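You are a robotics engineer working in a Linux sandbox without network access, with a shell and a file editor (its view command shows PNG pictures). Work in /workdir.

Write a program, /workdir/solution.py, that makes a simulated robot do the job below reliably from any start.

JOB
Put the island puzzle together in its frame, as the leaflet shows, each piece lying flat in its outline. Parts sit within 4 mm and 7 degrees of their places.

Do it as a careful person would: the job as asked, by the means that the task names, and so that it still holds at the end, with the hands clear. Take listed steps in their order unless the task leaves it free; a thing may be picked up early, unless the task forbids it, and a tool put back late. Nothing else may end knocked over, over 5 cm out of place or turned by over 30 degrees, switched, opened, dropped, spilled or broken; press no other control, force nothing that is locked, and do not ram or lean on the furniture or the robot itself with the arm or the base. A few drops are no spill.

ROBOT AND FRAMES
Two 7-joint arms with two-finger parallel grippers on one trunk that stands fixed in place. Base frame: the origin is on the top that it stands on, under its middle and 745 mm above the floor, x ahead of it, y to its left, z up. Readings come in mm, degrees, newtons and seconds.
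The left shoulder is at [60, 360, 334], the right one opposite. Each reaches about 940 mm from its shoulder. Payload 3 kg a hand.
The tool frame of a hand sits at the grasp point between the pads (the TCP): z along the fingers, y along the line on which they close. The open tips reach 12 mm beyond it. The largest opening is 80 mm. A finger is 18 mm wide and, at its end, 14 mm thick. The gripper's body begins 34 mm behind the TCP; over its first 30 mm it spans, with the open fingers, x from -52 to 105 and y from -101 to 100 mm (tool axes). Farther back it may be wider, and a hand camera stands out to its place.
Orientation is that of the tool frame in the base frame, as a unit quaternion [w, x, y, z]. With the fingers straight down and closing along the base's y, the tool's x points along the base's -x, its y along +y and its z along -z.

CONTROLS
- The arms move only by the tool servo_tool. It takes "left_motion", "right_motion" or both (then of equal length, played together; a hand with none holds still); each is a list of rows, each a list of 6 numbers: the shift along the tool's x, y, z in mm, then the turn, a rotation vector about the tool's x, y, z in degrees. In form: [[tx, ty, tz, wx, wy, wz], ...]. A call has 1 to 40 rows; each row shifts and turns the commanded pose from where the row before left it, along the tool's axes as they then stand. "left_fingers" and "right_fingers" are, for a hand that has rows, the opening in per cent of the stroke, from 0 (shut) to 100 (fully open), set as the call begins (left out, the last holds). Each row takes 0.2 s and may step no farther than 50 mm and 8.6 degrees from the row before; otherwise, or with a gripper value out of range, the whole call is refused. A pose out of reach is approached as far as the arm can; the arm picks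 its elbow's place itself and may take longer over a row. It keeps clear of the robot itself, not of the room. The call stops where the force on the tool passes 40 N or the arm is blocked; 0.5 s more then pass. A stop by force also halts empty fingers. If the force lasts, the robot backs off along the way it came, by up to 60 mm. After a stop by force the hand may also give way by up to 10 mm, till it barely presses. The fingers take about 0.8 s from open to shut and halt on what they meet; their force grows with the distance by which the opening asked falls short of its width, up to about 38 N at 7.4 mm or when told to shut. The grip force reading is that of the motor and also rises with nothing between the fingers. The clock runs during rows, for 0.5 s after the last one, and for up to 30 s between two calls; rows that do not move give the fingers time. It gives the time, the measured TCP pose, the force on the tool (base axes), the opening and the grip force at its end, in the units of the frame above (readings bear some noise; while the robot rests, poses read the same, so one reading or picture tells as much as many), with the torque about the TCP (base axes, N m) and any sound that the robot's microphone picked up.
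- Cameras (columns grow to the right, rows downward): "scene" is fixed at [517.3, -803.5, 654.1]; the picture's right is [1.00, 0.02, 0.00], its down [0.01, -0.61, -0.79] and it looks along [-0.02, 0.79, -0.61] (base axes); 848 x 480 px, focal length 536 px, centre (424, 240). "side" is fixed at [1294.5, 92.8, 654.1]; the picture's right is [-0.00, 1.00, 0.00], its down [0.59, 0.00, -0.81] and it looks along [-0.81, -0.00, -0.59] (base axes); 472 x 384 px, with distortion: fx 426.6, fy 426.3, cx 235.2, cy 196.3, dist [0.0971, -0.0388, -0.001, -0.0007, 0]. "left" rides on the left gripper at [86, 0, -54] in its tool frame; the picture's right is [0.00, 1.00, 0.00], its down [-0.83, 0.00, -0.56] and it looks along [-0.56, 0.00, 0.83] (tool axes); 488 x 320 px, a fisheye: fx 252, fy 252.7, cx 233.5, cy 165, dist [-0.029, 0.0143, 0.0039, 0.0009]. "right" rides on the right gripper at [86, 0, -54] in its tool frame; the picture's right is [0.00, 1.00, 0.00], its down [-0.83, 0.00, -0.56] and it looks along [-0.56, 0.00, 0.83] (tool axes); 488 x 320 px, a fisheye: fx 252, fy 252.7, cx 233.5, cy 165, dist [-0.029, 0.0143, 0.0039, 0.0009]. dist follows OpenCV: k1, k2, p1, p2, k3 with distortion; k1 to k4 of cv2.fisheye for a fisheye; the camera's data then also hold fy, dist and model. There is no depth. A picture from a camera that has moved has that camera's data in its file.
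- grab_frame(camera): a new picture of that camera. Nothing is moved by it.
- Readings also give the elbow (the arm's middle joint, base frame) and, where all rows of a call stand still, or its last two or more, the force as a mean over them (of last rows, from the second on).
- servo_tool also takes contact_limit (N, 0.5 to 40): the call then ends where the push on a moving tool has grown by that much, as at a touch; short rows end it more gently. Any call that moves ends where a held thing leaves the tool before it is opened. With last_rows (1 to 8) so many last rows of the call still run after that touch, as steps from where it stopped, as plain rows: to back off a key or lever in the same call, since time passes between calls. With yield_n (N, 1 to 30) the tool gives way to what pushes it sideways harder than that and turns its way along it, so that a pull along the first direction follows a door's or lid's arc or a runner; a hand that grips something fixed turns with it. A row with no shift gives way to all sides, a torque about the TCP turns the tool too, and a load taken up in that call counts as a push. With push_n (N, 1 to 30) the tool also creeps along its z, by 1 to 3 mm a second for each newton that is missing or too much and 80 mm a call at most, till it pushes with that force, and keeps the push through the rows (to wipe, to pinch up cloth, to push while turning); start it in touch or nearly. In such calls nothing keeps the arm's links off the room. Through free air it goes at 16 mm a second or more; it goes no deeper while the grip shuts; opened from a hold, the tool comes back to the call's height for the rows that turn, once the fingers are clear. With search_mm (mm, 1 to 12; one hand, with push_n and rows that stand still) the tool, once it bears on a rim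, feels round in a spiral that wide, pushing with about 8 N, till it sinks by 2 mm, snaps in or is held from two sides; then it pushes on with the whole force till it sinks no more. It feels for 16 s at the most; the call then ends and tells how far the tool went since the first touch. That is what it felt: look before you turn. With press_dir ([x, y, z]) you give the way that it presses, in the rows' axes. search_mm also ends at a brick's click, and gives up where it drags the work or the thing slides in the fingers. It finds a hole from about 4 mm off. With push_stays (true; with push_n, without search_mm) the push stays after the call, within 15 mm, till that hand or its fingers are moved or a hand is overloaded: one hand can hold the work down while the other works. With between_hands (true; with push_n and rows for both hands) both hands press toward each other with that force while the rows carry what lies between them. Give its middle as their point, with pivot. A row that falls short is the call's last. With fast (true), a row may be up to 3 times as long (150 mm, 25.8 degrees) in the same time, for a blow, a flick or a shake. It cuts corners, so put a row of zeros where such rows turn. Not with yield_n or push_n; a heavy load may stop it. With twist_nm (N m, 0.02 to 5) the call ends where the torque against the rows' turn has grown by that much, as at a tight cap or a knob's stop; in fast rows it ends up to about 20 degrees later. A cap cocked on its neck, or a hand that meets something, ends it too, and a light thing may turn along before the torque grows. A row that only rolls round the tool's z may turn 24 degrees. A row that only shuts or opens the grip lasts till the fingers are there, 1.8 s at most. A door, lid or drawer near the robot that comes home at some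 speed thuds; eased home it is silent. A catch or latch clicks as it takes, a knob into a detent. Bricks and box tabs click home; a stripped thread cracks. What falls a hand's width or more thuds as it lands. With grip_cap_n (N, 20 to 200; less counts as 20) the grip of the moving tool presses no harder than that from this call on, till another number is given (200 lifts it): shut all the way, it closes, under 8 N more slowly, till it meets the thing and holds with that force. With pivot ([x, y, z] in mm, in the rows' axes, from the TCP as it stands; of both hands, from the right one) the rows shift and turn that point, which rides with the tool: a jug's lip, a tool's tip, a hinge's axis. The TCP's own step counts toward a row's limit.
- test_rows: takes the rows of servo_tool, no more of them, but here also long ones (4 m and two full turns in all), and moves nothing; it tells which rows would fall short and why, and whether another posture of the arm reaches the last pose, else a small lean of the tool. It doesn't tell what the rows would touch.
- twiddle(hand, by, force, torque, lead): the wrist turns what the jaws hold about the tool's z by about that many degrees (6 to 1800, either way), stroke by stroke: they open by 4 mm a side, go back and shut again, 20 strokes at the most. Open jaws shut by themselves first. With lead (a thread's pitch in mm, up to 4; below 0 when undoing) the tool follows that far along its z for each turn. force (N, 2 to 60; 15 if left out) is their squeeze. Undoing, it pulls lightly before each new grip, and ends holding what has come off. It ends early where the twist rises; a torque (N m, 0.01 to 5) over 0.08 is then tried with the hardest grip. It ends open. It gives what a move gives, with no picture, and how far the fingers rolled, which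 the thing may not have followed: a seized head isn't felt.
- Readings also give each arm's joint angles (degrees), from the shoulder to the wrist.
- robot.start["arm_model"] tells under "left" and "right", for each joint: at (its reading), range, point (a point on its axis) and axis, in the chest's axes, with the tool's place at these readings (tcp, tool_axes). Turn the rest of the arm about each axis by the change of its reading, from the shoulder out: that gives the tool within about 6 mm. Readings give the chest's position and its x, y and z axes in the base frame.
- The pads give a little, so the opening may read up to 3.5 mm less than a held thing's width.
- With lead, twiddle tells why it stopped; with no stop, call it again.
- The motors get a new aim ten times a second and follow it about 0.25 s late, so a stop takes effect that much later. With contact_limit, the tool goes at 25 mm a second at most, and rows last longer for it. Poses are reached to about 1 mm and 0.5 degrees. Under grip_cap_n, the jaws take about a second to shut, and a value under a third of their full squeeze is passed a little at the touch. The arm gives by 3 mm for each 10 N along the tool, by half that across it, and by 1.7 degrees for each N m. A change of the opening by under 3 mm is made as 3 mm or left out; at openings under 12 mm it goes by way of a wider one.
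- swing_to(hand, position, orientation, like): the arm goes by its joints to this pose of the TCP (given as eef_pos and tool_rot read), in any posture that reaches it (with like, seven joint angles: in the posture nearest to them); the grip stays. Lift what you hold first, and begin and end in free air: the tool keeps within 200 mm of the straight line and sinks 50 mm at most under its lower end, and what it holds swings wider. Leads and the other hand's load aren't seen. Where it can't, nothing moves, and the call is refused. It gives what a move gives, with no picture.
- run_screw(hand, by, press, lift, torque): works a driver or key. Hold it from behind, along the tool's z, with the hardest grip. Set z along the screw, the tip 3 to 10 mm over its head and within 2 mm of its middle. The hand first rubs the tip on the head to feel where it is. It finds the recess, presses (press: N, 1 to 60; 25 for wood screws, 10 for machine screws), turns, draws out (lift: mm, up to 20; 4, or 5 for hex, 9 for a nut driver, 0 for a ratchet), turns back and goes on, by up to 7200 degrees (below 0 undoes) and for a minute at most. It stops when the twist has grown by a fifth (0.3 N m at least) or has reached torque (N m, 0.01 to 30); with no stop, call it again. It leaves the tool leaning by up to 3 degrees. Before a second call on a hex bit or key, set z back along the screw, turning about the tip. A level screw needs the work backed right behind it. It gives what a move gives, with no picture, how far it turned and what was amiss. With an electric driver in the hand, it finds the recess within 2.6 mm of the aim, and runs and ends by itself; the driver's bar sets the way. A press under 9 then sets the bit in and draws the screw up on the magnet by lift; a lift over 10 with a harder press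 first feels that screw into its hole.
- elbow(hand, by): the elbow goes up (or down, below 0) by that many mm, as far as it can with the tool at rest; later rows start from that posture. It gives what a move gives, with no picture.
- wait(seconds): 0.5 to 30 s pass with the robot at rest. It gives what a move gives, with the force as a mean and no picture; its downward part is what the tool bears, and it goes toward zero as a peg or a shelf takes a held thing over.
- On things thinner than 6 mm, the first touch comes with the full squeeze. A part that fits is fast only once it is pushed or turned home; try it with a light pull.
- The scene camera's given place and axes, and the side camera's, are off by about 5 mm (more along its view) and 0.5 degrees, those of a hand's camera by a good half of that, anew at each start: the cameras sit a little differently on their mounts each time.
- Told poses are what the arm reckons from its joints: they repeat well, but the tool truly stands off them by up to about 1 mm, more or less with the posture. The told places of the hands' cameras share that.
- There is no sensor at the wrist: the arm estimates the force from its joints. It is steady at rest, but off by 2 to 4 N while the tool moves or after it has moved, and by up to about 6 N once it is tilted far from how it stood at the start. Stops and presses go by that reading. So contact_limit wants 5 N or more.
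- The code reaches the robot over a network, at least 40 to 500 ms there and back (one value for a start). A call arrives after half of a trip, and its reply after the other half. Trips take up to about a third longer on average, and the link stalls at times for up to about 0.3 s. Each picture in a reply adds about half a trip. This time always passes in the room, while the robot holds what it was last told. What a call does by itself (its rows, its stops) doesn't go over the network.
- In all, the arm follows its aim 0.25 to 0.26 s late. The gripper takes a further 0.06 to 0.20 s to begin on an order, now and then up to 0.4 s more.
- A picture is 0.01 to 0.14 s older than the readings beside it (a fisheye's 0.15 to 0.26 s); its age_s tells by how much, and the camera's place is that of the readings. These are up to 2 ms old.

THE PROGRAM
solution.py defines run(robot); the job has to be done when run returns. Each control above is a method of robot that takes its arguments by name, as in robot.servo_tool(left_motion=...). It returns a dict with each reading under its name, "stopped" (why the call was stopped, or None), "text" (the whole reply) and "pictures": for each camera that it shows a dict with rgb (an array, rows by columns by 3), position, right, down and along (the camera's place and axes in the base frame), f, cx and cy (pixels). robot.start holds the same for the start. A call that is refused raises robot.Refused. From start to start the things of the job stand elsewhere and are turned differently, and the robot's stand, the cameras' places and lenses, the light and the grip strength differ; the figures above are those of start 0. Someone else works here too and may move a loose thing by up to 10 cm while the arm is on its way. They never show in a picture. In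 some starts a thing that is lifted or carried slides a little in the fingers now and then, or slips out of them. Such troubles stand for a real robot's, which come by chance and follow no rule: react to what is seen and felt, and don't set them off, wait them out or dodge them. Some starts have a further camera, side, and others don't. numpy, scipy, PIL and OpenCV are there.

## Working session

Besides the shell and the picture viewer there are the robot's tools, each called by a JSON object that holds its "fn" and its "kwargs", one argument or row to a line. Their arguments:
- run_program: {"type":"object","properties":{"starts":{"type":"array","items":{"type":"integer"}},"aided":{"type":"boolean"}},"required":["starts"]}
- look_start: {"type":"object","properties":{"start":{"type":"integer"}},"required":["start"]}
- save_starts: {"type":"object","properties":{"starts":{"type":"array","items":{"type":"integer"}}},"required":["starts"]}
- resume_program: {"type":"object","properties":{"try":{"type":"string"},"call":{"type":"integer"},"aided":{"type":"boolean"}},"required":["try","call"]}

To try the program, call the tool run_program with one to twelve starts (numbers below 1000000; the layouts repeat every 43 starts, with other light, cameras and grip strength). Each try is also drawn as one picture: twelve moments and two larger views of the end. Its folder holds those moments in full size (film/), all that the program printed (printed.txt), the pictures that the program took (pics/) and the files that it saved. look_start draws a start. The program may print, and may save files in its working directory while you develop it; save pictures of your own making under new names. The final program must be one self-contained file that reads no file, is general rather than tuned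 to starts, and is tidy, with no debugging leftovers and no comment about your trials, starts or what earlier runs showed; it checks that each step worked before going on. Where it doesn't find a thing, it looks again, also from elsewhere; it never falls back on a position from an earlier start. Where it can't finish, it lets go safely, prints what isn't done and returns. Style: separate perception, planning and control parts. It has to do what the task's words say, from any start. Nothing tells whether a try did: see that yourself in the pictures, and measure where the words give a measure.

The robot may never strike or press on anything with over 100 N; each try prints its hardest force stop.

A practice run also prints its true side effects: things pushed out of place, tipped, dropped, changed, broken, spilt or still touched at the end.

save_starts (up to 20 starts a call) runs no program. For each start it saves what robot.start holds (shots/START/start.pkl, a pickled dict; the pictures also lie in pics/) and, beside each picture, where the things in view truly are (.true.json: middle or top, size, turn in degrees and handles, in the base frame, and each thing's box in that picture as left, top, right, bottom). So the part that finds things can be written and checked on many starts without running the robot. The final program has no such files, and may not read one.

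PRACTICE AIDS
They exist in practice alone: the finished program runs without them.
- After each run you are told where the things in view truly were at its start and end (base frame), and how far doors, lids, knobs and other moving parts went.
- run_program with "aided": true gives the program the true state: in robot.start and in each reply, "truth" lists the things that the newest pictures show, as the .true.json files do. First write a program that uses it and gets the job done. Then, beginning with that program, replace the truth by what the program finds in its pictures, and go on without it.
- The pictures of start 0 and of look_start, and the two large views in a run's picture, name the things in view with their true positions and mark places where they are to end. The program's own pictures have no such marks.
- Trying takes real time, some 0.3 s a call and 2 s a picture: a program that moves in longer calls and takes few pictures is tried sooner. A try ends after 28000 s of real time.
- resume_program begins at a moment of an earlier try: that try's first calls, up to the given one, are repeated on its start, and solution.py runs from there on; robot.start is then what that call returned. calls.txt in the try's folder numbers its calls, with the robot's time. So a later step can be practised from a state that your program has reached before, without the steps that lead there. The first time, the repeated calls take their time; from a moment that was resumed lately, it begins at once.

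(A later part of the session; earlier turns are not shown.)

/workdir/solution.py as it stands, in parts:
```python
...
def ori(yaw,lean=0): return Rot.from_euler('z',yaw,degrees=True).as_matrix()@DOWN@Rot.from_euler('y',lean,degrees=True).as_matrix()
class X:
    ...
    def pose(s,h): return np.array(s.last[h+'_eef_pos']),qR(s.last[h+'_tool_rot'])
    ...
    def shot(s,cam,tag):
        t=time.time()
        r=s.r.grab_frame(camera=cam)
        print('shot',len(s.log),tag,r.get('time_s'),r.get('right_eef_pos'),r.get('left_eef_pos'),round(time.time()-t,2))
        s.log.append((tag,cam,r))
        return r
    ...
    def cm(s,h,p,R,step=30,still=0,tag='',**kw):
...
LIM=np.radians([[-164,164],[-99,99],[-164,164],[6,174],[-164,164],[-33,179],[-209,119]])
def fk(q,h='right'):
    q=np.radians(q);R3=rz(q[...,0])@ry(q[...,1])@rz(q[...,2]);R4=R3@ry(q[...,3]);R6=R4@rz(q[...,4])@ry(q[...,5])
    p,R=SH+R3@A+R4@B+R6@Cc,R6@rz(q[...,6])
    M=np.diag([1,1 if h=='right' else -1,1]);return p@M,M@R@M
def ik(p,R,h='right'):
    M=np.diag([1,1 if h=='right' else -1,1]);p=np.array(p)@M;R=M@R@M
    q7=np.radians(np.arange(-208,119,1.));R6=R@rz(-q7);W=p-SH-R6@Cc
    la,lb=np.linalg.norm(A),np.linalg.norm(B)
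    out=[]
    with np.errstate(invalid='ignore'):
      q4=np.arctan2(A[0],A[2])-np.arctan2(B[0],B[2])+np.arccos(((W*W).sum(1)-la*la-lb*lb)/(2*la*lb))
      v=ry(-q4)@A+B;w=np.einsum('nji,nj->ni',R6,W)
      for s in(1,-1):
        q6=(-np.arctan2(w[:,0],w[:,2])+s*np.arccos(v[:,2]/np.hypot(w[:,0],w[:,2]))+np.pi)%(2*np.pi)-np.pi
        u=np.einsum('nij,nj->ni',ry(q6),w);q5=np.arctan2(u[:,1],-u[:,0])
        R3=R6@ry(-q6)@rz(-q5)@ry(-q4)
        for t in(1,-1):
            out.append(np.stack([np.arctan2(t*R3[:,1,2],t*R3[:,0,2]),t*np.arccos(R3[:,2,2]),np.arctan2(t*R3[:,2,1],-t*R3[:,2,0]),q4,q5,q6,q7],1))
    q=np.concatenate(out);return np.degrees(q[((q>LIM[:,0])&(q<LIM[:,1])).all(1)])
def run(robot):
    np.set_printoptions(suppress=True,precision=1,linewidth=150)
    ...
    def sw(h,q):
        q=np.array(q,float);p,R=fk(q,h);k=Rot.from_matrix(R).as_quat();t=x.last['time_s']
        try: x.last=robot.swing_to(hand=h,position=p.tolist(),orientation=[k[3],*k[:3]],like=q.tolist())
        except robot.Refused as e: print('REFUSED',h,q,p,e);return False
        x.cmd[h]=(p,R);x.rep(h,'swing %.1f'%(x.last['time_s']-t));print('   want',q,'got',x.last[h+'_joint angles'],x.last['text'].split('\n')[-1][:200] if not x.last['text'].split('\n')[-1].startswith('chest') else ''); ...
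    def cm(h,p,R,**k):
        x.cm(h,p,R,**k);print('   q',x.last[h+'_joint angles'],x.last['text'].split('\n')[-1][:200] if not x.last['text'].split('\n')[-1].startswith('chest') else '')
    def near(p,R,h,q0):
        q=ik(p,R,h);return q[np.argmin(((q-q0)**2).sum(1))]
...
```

View /workdir/v/a.png

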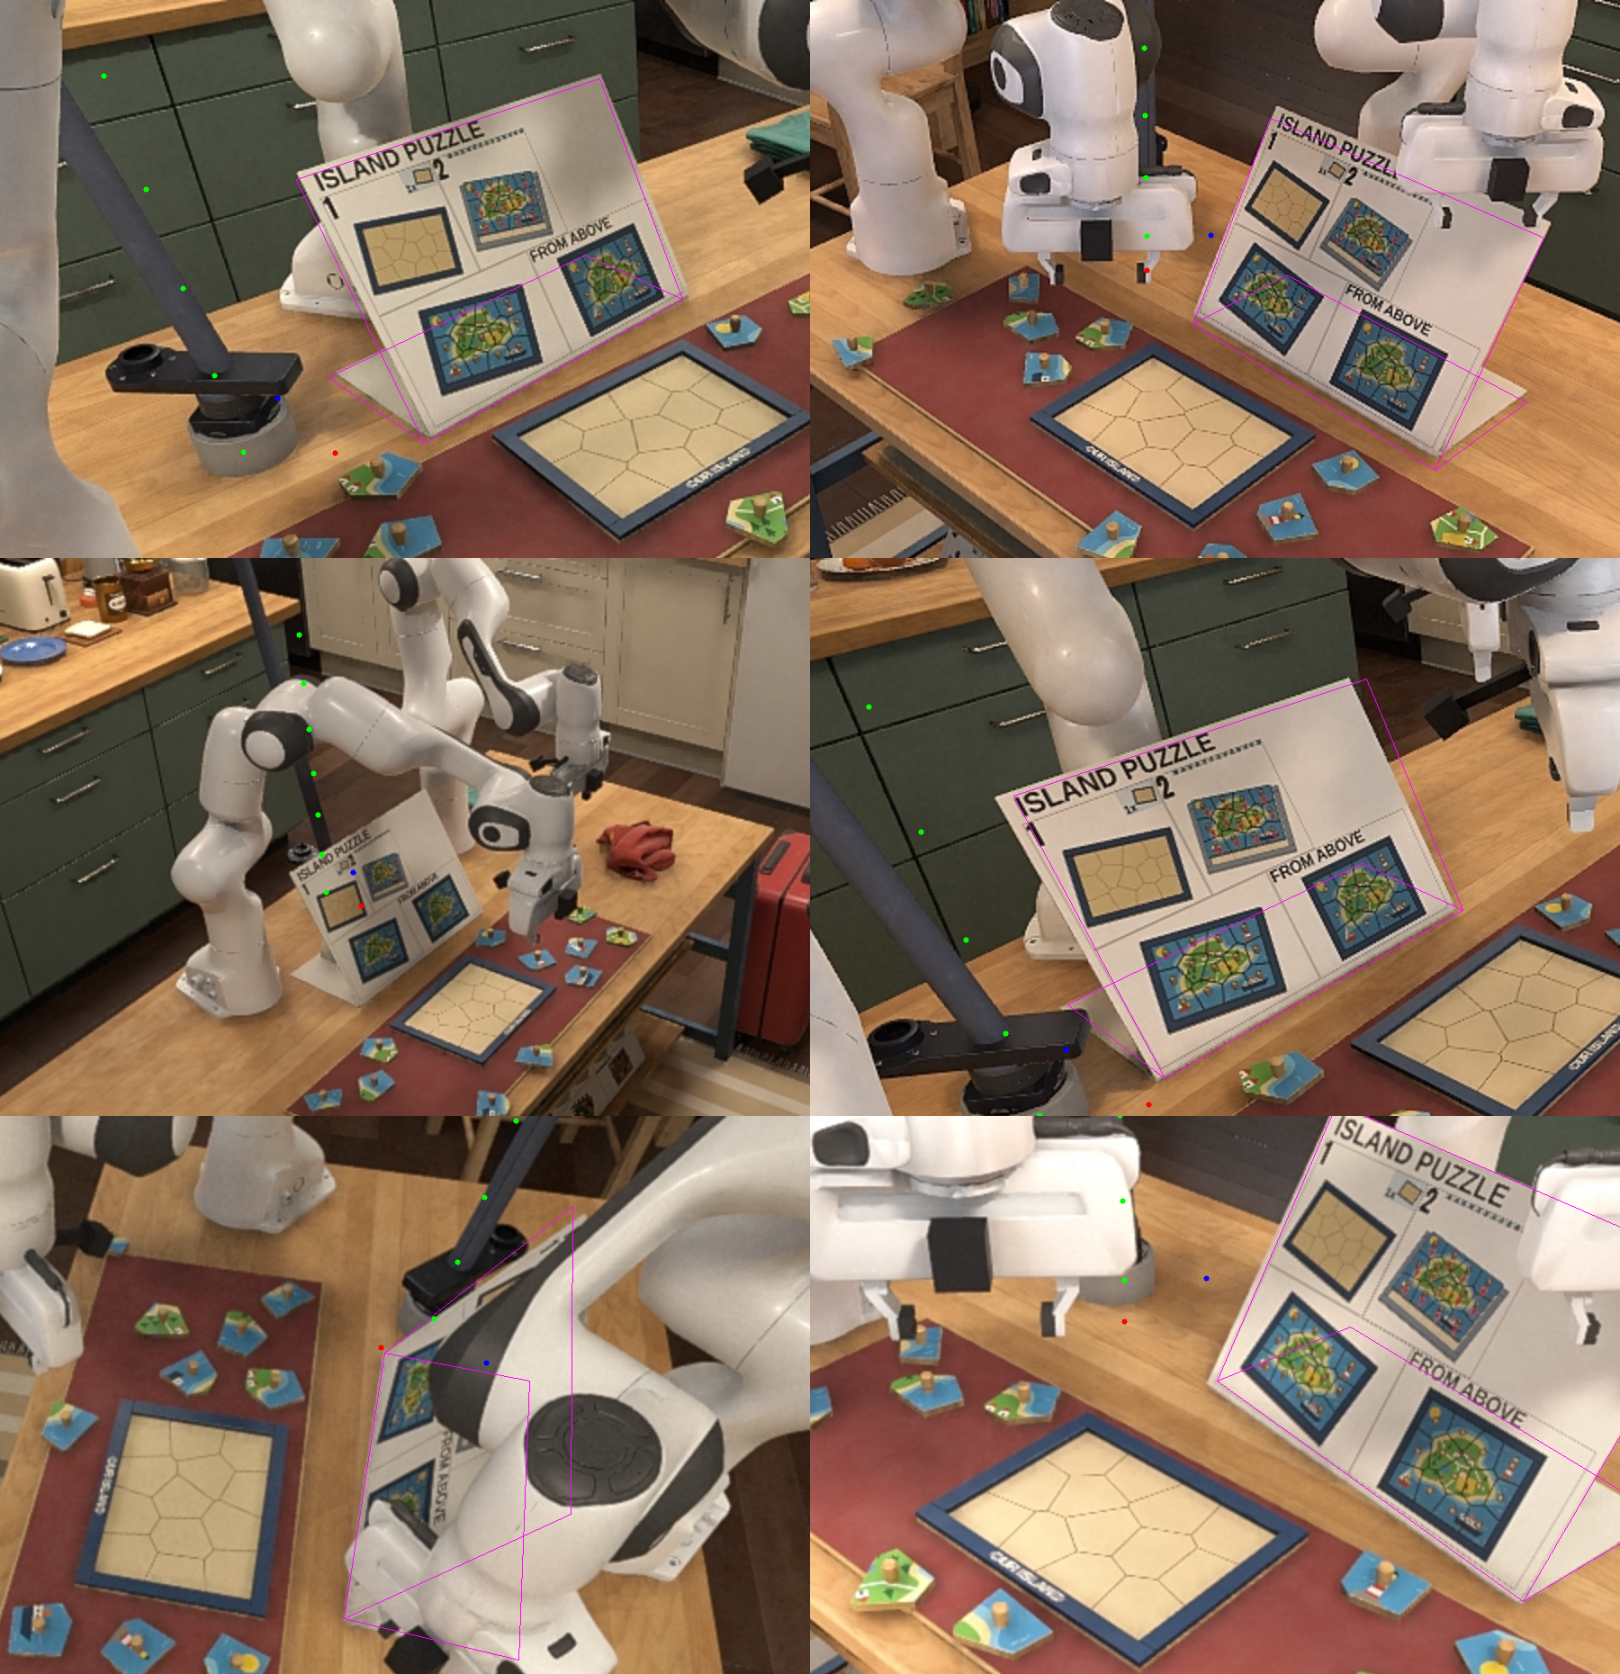

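```bash
cd /workdir; python3 - <<'E'
s=open('solution.py').read()
s=s[:s.index("    h='right'\n    sw(h,near([520")]
s+='''
    h='right'
    sw(h,[0,0,0,150,0,30,0])
    sw(h,near([260,-360,70],ori(180),h,[10,12,0,165,150,0,40]))
    for r,z,lean,q5 in ((150,70,0,150),(145,70,-10,150),(135,70,-10,150),(125,70,-10,150),(145,50,0,150),(145,50,-5,140),(135,50,-10,140),(125,50,-10,140),(115,50,-10,150)):
        print(r,z,lean)
        try: sw(h,near([60+r,-370,z],ori(180,lean),h,[-10,12,10,165,q5,0,40]))
        except ValueError: print('no ik')
    p,R=x.pose(h);print(robot.test_rows(right_motion=[list(R.T@[-5,0,0])+[0,0,0]]*6)['text'])
    sw(h,near([290,-360,90],ori(180),h,[10,12,0,165,150,0,40]))
    sw(h,[0,0,0,140,0,40,0])
    sw(h,[-120,0,0,120,0,60,0])
    h='left'
    sw(h,[20,0,0,100,0,80,0]);sw(h,near([400,-150,200],ori(200),h,[60,30,0,100,0,60,-100]))
    sw(h,near([300,-270,100],ori(200),h,[60,30,0,100,0,60,-100]))
    p,R=x.pose(h);print(p,robot.test_rows(left_motion=[list(R.T@[-9.4,-3.4,-2])+[0,0,0]]*15)['text'])
    for r in (200,175,160,142,130):
        if sw(h,near([60+r*.94,-360+r*.342,70],ori(200),h,[75,60,0,60,0,60,-100])): x.shot('scene',str(r))
    x.shot('side','')
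'''
open('solution.py','w').write(s)
E
```

```text
(no output)
```

{"fn": "run_program", "kwargs": {
  "starts": [8],
  "aided": true
}}

```text
start 8: the program ran to its end; ended at 24 s after 26 calls; force stops 0; side effects: none; picture: runs/006_start8/film.png
truly, at the start (base frame, mm): puzzle piece middle [597.0, 230.0, 23.0], turned 25.0 degrees; puzzle piece middle [333.0, -386.0, 23.0], turned -153.0 degrees; puzzle piece middle [308.0, -58.0, 23.0], turned 69.0 degrees; puzzle piece middle [669.0, 151.0, 23.0], turned 11.0 degrees; puzzle piece middle [700.0, -35.0, 23.0], turned 51.0 degrees; puzzle piece middle [194.0, -311.0, 14.0], turned 42.0 degrees; puzzle piece middle [691.0, 349.0, 23.0], turned -27.0 degrees; puzzle piece middle [868.0, 287.0, 21.0], turned -51.0 degrees; puzzle piece middle [189.0, -176.0, 23.0], turned 92.0 degrees; puzzle piece middle [813.0, 176.0, 23.0], turned -122.0 degrees; puzzle piece middle [282.0, -157.0, 23.0], turned 117.0 degrees; puzzle piece middle [382.0, -129.0, 23.0], turned 1.0 degrees; puzzle piece middle [744.0, 77.0, 23.0], turned 53.0 degrees; puzzle frame middle [509.0, 28.0, 15.0], turned 45.0 degrees; red work board middle [527.0, 10.0, 5.0], turned 45.0 degrees; island puzzle leaflet middle [337.0, 276.0, 133.0], turned 42.0 degrees
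truly, at the end (base frame, mm): puzzle piece middle [597.0, 230.0, 23.0], turned 25.0 degrees; puzzle piece middle [333.0, -386.0, 23.0], turned -153.0 degrees; puzzle piece middle [308.0, -58.0, 23.0], turned 69.0 degrees; puzzle piece middle [669.0, 151.0, 23.0], turned 11.0 degrees; puzzle piece middle [700.0, -35.0, 23.0], turned 51.0 degrees; puzzle piece middle [194.0, -311.0, 14.0], turned 42.0 degrees; puzzle piece middle [691.0, 349.0, 23.0], turned -27.0 degrees; puzzle piece middle [868.0, 287.0, 21.0], turned -51.0 degrees; puzzle piece middle [189.0, -176.0, 23.0], turned 92.0 degrees; puzzle piece middle [813.0, 176.0, 23.0], turned -122.0 degrees; puzzle piece middle [282.0, -157.0, 23.0], turned 117.0 degrees; puzzle piece middle [382.0, -129.0, 23.0], turned 1.0 degrees; puzzle piece middle [744.0, 77.0, 23.0], turned 53.0 degrees; red work board middle [527.0, 10.0, 5.0], turned 45.0 degrees; puzzle frame middle [509.0, 28.0, 15.0], turned 45.0 degrees; hand soap bottle middle [88.0, -393.0, -300.0], turned 49.0 degrees
10
REFUSED right [-19.4  15.   26.3 164.9 154.5 -12.7  32. ] [ 195. -370.   50.] it found no way there; nothing moved
125 50 -10
REFUSED right [-18.8  14.3  26.3 166.7 154.3 -11.6  33. ] [ 185. -370.   50.] it found no way there; nothing moved
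115 50 -10
REFUSED right [-16.6  13.5  23.8 168.1 156.2 -10.4  31. ] [ 175. -370.   50.] it found no way there; nothing moved
every row is in reach
swing 1.5 [ 290. -360.   90.] err [-0.1  0.1 -0.4] [-0.  -0.1  0. ]  7.8 [-0.6, 1.3, -1.2] 80.0
   want [-31.9   8.5  37.4 155.7 163.4 -18.3  21. ] got [-29.2, 8.3, 34.3, 155.6, 164.8, -18.0, 19.2] 
swing 4.6 [ 540.5 -360.   201.9] err [-0.2 -0.4 -0.3] [0.1 0.1 0.1]  12.4 [-1.0, 0.7, -0.4] 80.0
   want [  0.   0.   0. 140.   0.  40.   0.] got [-17.9, 0.0, 17.8, 140.0, 0.2, 40.2, -0.3] 
swing 3.7 [-212.2 -831.4  322.4] err [-0.3 -0.1  0.2] [-0.1 -0.2 -0.1]  16.1 [0.4, 0.7, -0.5] 80.0
   want [-120.    0.    0.  120.    0.   60.    0.] got [-73.7, 0.0, -46.4, 119.9, 0.2, 60.0, -0.1] 
swing 1.9 [589.  167.4 457.6] err [-0.6 -0.5  0.1] [-0.  -0.2  0.1]  18.0 [0.3, 1.5, 1.8] 80.0
   want [ 20.   0.   0. 100.   0.  80.   0.] got [9.0, -0.3, 11.0, 100.4, 0.1, 79.6, 0.1] 
swing 3.1 [ 400. -150.  200.] err [ 0.1 -0.  -0.4] [ 0.  -0.1 -0.2]  21.1 [1.3, 1.4, 2.1] 80.0
   want [  57.3   19.8   -1.   112.3    0.5   47.9 -104. ] got [56.3, 19.8, 0.0, 112.3, -0.1, 47.8, -103.8] 
swing 1.5 [ 300. -270.  100.] err [-0.5 -0.3  0.5] [ 0.  -0.1 -0.1]  22.6 [0.4, 1.9, 1.3] 80.0
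   want [ 67.8  38.7   1.6  97.8  -1.4  43.5 -90. ] got [67.4, 38.7, 2.0, 97.8, -1.9, 43.5, -89.7] 
[ 299.5 -270.3  100.5] left hand would fall short: row 7, 8, 9, 10, 11, 12, 13, 14, 15 (row 7: the arm would meet the other arm; short by 5.0 mm and 0.0 degrees; no clear posture reaches the last pose from here)
swing 1.0 [ 248.  -291.6   70. ] err [0.2 0.  0.2] [-0.1 -0.1  0. ]  23.6 [0.7, 1.7, 3.7] 80.0
   want [ 76.7  42.6  -3.1  96.1   3.2  41.4 -88. ] got [77.6, 42.7, -4.1, 96.1, 4.1, 41.4, -88.5] 
shot 0 200 None None None 0.72
REFUSED left [ 78.9  43.   -3.3  95.4   3.4  41.7 -86. ] [ 224.5 -300.1   70. ] it found no way there; nothing moved
REFUSED left [ 80.6  43.3  -3.7  94.9   3.8  41.9 -85. ] [ 210.4 -305.3   70. ] it found no way there; nothing moved
REFUSED left [ 81.3  43.6  -2.9  94.2   3.   42.2 -83. ] [ 193.5 -311.4   70. ] it found no way there; nothing moved
REFUSED left [ 82.3  43.9  -2.9  93.7   3.   42.5 -82. ] [ 182.2 -315.5   70. ] it found no way there; nothing moved
shot 1  None None None 0.38
```

```bash
cd /workdir; cd $(ls -d runs/* | tail -1); head -c -1900 printed.txt | sed 's/\[[-0-9., ]*\] 80.0$//'
```

```text
swing 1.7 [ 493.9 -360.   151.7] err [-0.5 -0.3 -0.3] [ 0.1 -0.   0. ]  1.7 
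   want [  0.   0.   0. 150.   0.  30.   0.] got [10.2, 0.0, -10.2, 150.1, 0.1, 29.9, -0.1] 
swing 4.6 [ 260. -360.   70.] err [ 0.4 -0.2  0.3] [ 0.  -0.1 -0.1]  6.3 
   want [-17.7   8.5  24.  160.5 163.6 -12.3  22. ] got [-20.7, 8.5, 27.9, 160.8, 161.0, -12.2, 25.7] 
150 70 0
REFUSED right [-35.7   3.6  40.4 169.2 163.6  -8.4  21. ] [ 210. -370.   70.] it found no way there; nothing moved
145 70 -10
REFUSED right [-25.1  11.4  28.1 163.2 163.7 -17.4  19. ] [ 205. -370.   70.] it found no way there; nothing moved
135 70 -10
REFUSED right [-25.7  10.5  28.9 164.9 163.9 -16.5  19. ] [ 195. -370.   70.] it found no way there; nothing moved
125 70 -10
REFUSED right [-27.6   9.8  31.1 166.7 163.4 -15.6  20. ] [ 185. -370.   70.] it found no way there; nothing moved
145 50 0
REFUSED right [  2.    7.2   9.3 170.6 153.2  -2.6  38. ] [ 205. -370.   50.] it found no way there; nothing moved
145 50 -5
REFUSED right [-15.4  11.4  24.6 167.2 151.9  -8.4  37. ] [ 205. -370.   50.] it found no way there; nothing moved
135 50 -10
REFUSED right [-19.4  15.   26.3 164.9 154.5 -12.7  32. ] [ 195. -370.   50.] it found no way there; nothing moved
125 50 -10
REFUSED right [-18.8  14.3  26.3 166.7 154.3 -11.6  33. ] [ 185. -370.   50.] it found no way there; nothing moved
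115 50 -10
REFUSED right [-16.6  13.5  23.8 168.1 156.2 -10.4  31. ] [ 175. -370.   50.] it found no way there; nothing moved
every row is in reach
swing 1.5 [ 290. -360.   90.] err [-0.1  0.1 -0.4] [-0.  -0.1  0. ]  7.8 
   want [-31.9   8.5  37.4 155.7 163.4 -18.3  21. ] got [-29.2, 8.3, 34.3, 155.6, 164.8, -18.0, 19.2] 
swing 4.6
```

```bash
cd /workdir; python3 - <<'E'
s=open('solution.py').read()
s=s[:s.index("    h='right'\n    sw(h,[0,0,0,150")]
s+='''
    import re
    out=[]
    def probe(h,az,yaw,lean,roll=0,z=26,r0=205):
        p,R=x.cmd[h];u=np.array([np.cos(np.radians(az)),np.sin(np.radians(az)),0])
        R1=ori(az+yaw,lean)@Rot.from_euler('x',roll,degrees=True).as_matrix();p1=np.array([60,-360,z])+u*r0
        rows=[list(R.T@(p1-p))+list(Rot.from_matrix(R.T@R1).as_rotvec(degrees=True))]+[list(R1.T@u*-3)+[0,0,0]]*36
        t=robot.test_rows(**{h+'_motion':rows})['text']
        m=re.search(r'\\(row (\\d+): ([^;]*); short by ([0-9.]+) mm and ([0-9.]+)',t)
        out.append('%s az %d yaw %d lean %d roll %d z %d: '%(h,az,yaw,lean,roll,z)+(('r %d %s %s %s'%(r0-3*(int(m[1])-1),m[2],m[3],m[4])) if m else t))
    h='right'
    sw(h,[0,0,0,150,0,30,0])
    for q0 in ([10,12,0,165,150,0,40],[40,12,-10,165,120,0,80],[-20,12,0,165,-135,0,-60]):
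        sw(h,near([270,-360,50],ori(180),h,q0));out.append(str(x.last[h+'_joint angles']))
        for az in (0,35):
            for lean in (10,0,-10,-20): probe(h,az,180,lean)
        probe(h,0,180,0,z=70);probe(h,0,180,-10,z=70)
        for yaw in (150,165,195,210): probe(h,0,yaw,-10)
    for r in (180,160,150,140,130,120):
        cm(h,[60+r,-360,30],ori(180,-10),contact_limit=10);out.append('%d %s %s %s'%(r,x.pose(h)[0],x.last[h+'_joint angles'],x.last['text'].split('chest axes')[-1][50:]))
    x.shot('scene','');x.shot('side','');x.shot(h,'')
    sw(h,near([290,-360,90],ori(180),h,[-20,12,0,165,-135,0,-60]))
    sw(h,[0,0,0,140,0,40,0])
    sw(h,[-160,20,0,100,0,60,0])
    h='left'
    sw(h,[20,0,0,100,0,80,0]);sw(h,near([450,-250,330],ori(200),h,[60,30,0,100,0,60,-100]))
    sw(h,near([330,-340,100],ori(180),h,[60,30,0,100,0,60,-100]))
    for lean in (10,0,-10,-20): probe(h,20,180,lean,r0=230)
    open('out.txt','w').write('\\n'.join(out))
    print('.'*2000)
'''
open('solution.py','w').write(s)
E
```

```text
(no output)
```

{"fn": "run_program", "kwargs": {
  "starts": [15],
  "aided": true
}}

```text
start 15: the program ran to its end; ended at 47 s after 65 calls; force stops 0; side effects: none; picture: runs/007_start15/film.png
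truly, at the start (base frame, mm): puzzle piece middle [438.0, 282.0, 23.0], turned -57.0 degrees; puzzle piece middle [573.0, -107.0, 23.0], turned -160.0 degrees; puzzle piece middle [479.0, -115.0, 23.0], turned 179.0 degrees; puzzle piece middle [566.0, 280.0, 23.0], turned 56.0 degrees; puzzle piece middle [677.0, -120.0, 23.0], turned 36.0 degrees; puzzle piece middle [615.0, -397.0, 14.0], turned 4.0 degrees; puzzle piece middle [513.0, 409.0, 23.0], turned 87.0 degrees; puzzle piece middle [570.0, 513.0, 21.0], turned 178.0 degrees; puzzle piece middle [409.0, -296.0, 23.0], turned 142.0 degrees; puzzle piece middle [682.0, 460.0, 23.0], turned -105.0 degrees; puzzle piece middle [513.0, -255.0, 23.0], turned -21.0 degrees; puzzle piece middle [726.0, 3.0, 23.0], turned -117.0 degrees; puzzle piece middle [679.0, 306.0, 23.0], turned 92.0 degrees; puzzle frame middle [540.0, 80.0, 15.0], turned 90.0 degrees; red work board middle [565.0, 80.0, 5.0], turned 90.0 degrees; island puzzle leaflet middle [220.0, 56.0, 133.0], turned 73.0 degrees
truly, at the end (base frame, mm): puzzle piece middle [438.0, 282.0, 23.0], turned -57.0 degrees; puzzle piece middle [573.0, -107.0, 23.0], turned -160.0 degrees; puzzle piece middle [479.0, -115.0, 23.0], turned 179.0 degrees; puzzle piece middle [566.0, 280.0, 23.0], turned 56.0 degrees; puzzle piece middle [677.0, -120.0, 23.0], turned 36.0 degrees; puzzle piece middle [615.0, -397.0, 14.0], turned 4.0 degrees; puzzle piece middle [513.0, 409.0, 23.0], turned 87.0 degrees; puzzle piece middle [570.0, 513.0, 21.0], turned 178.0 degrees; puzzle piece middle [409.0, -296.0, 23.0], turned 142.0 degrees; puzzle piece middle [682.0, 460.0, 23.0], turned -105.0 degrees; puzzle piece middle [513.0, -255.0, 23.0], turned -21.0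 degrees; puzzle piece middle [726.0, 3.0, 23.0], turned -117.0 degrees; puzzle piece middle [679.0, 306.0, 23.0], turned 92.0 degrees; island puzzle leaflet middle [220.0, 56.0, 133.0], turned 73.0 degrees
9.9
   want [ 20.   0.   0. 100.   0.  80.   0.] got [21.4, 0.0, -1.3, 100.0, -0.1, 80.1, 0.2] 
swing 3.2 [ 450. -250.  330.] err [ 0.1 -0.1 -0. ] [ 0.1 -0.1  0.1]  45.1 [1.0, 1.7, 0.7] 79.9
   want [  58.4   33.6   -1.5   70.7    0.8   75.7 -103. ] got [56.7, 33.6, 1.0, 70.5, -0.8, 75.9, -102.0] 
swing 1.3 [ 330. -340.  100.] err [0.  0.1 0. ] [ 0.2 -0.1  0.2]  46.4 [0.4, 0.0, 0.0] 79.9
   want [  65.7   52.6    4.5   72.7   -4.4   54.9 -109. ] got [63.8, 52.8, 7.4, 72.5, -7.4, 55.2, -107.3] 
..............................................................................................................................................................................................................................................................................................................................................................................................................................................................................................................................................................................................................................................................................................................................................................................................................................................................................................................................................................................................................................................................................................................................................................................................................................................................................................................................................................................................................................................................................................................................................................................................................................................................................................................................................................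..................................................................................................................................................................................................................................................................................................................
```

```bash
cd /workdir; cd $(ls -d runs/* | tail -1); cat out.txt; grep REF printed.txt
```

```text
[-9.8, 13.2, 20.2, 159.2, 151.7, -9.7, 37.8]
right az 0 yaw 180 lean 10 roll 0 z 26: r 175 the arm would meet the robot's body 5.0 0.0
right az 0 yaw 180 lean 0 roll 0 z 26: r 148 the arm would meet the robot's body 3.0 0.0
right az 0 yaw 180 lean -10 roll 0 z 26: r 142 the arm would meet the robot's body 4.0 0.0
right az 0 yaw 180 lean -20 roll 0 z 26: r 130 the arm would meet the robot's body 4.0 0.0
right az 35 yaw 180 lean 10 roll 0 z 26: r 175 the arm would meet the robot's body 5.0 0.0
right az 35 yaw 180 lean 0 roll 0 z 26: r 151 the arm would meet the robot's body 5.0 0.0
right az 35 yaw 180 lean -10 roll 0 z 26: r 145 the arm would meet the robot's body 3.0 0.0
right az 35 yaw 180 lean -20 roll 0 z 26: r 133 the arm would meet the robot's body 4.0 0.0
right az 0 yaw 180 lean 0 roll 0 z 70: r 148 the arm would meet the robot's body 3.0 0.0
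right az 0 yaw 180 lean -10 roll 0 z 70: r 142 the arm would meet the robot's body 4.0 0.0
right az 0 yaw 150 lean -10 roll 0 z 26: r 145 the arm would meet the robot's body 3.0 0.0
right az 0 yaw 165 lean -10 roll 0 z 26: r 145 the arm would meet the robot's body 3.0 0.0
right az 0 yaw 195 lean -10 roll 0 z 26: r 145 the arm would meet the robot's body 3.0 0.0
right az 0 yaw 210 lean -10 roll 0 z 26: r 142 the arm would meet the robot's body 5.0 0.0
[-14.9, 12.9, 29.6, 162.0, 137.5, -9.5, 56.1]
right az 0 yaw 180 lean 10 roll 0 z 26: r 178 the arm would meet the robot's body 6.0 0.0
right az 0 yaw 180 lean 0 roll 0 z 26: r 151 the arm would meet the robot's body 3.0 0.0
right az 0 yaw 180 lean -10 roll 0 z 26: r 142 the arm would meet the robot's body 4.0 0.0
right az 0 yaw 180 lean -20 roll 0 z 26: r 130 the arm would meet the robot's body 5.0 0.0
right az 35 yaw 180 lean 10 roll 0 z 26: r 175 the arm would meet the robot's body 5.0 0.0
right az 35 yaw 180 lean 0 roll 0 z 26: r 151 the arm would meet the robot's body 6.0 0.0
right az 35 yaw 180 lean -10 roll 0 z 26: r 145 the arm would meet the robot's body 4.0 0.0
right az 35 yaw 180 lean -20 roll 0 z 26: r 133 the arm would meet the robot's body 4.0 0.0
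right az 0 yaw 180 lean 0 roll 0 z 70: r 151 the arm would meet the robot's body 3.0 0.0
right az 0 yaw 180 lean -10 roll 0 z 70: r 142 the arm would meet the robot's body 4.0 0.0
right az 0 yaw 150 lean -10 roll 0 z 26: r 145 the arm would meet the robot's body 3.0 0.0
right az 0 yaw 165 lean -10 roll 0 z 26: r 145 the arm would meet the robot's body 3.0 0.0
right az 0 yaw 195 lean -10 roll 0 z 26: r 145 the arm would meet the robot's body 4.0 0.0
right az 0 yaw 210 lean -10 roll 0 z 26: r 142 the arm would meet the robot's body 5.0 0.0
[14.0, 12.8, -28.1, 161.6, -139.4, -9.5, -53.6]
right az 0 yaw 180 lean 10 roll 0 z 26: r 163 the arm would meet the robot's body 6.0 0.0
right az 0 yaw 180 lean 0 roll 0 z 26: r 151 the arm would meet the robot's body 3.0 0.0
right az 0 yaw 180 lean -10 roll 0 z 26: r 142 the arm would meet the robot's body 4.0 0.0
right az 0 yaw 180 lean -20 roll 0 z 26: r 130 the arm would meet the robot's body 5.0 0.0
right az 35 yaw 180 lean 10 roll 0 z 26: r 166 the arm would meet the robot's body 5.0 0.0
right az 35 yaw 180 lean 0 roll 0 z 26: r 151 the arm would meet the robot's body 6.0 0.0
right az 35 yaw 180 lean -10 roll 0 z 26: r 145 the arm would meet the robot's body 4.0 0.0
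right az 35 yaw 180 lean -20 roll 0 z 26: r 133 the arm would meet the robot's body 4.0 0.0
right az 0 yaw 180 lean 0 roll 0 z 70: r 151 the arm would meet the robot's body 3.0 0.0
right az 0 yaw 180 lean -10 roll 0 z 70: r 142 the arm would meet the robot's body 4.0 0.0
right az 0 yaw 150 lean -10 roll 0 z 26: r 145 the arm would meet the robot's body 3.0 0.0
right az 0 yaw 165 lean -10 roll 0 z 26: r 145 the arm would meet the robot's body 3.0 0.0
right az 0 yaw 195 lean -10 roll 0 z 26: r 145 the arm would meet the robot's body 4.0 0.0
right az 0 yaw 210 lean -10 roll 0 z 26: r 142 the arm would meet the robot's body 5.0 0.0
180 [ 239.8 -360.2   30. ] [18.9, 22.7, -30.8, 158.6, -139.5, -15.1, -51.1] 0]]
160 [ 219.8 -360.    29.7] [15.0, 20.7, -28.6, 162.3, -139.2, -12.0, -53.6] 0]]
150 [ 209.9 -359.7   30.2] [13.3, 19.8, -27.7, 163.9, -139.2, -10.6, -54.5] 0]]
140 [ 206.3 -360.1   30.2] [12.2, 19.5, -27.2, 164.6, -139.2, -10.0, -55.0] 0]]
130 [ 206.4 -360.1   30.2] [12.3, 19.5, -27.2, 164.6, -139.3, -10.1, -55.0] 0]]
120 [ 206.4 -360.1   30.2] [12.3, 19.5, -27.2, 164.6, -139.3, -10.1, -55.0] 0]]
left az 20 yaw 180 lean 10 roll 0 z 26: r 167 the arm would meet the other arm 6.0 0.0
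left az 20 yaw 180 lean 0 roll 0 z 26: r 152 the arm would meet the other arm 4.0 0.0
left az 20 yaw 180 lean -10 roll 0 z 26: r 143 the arm would meet the other arm 6.0 0.0
left az 20 yaw 180 lean -20 roll 0 z 26: r 131 the arm would meet the robot's body 6.0 0.0
```

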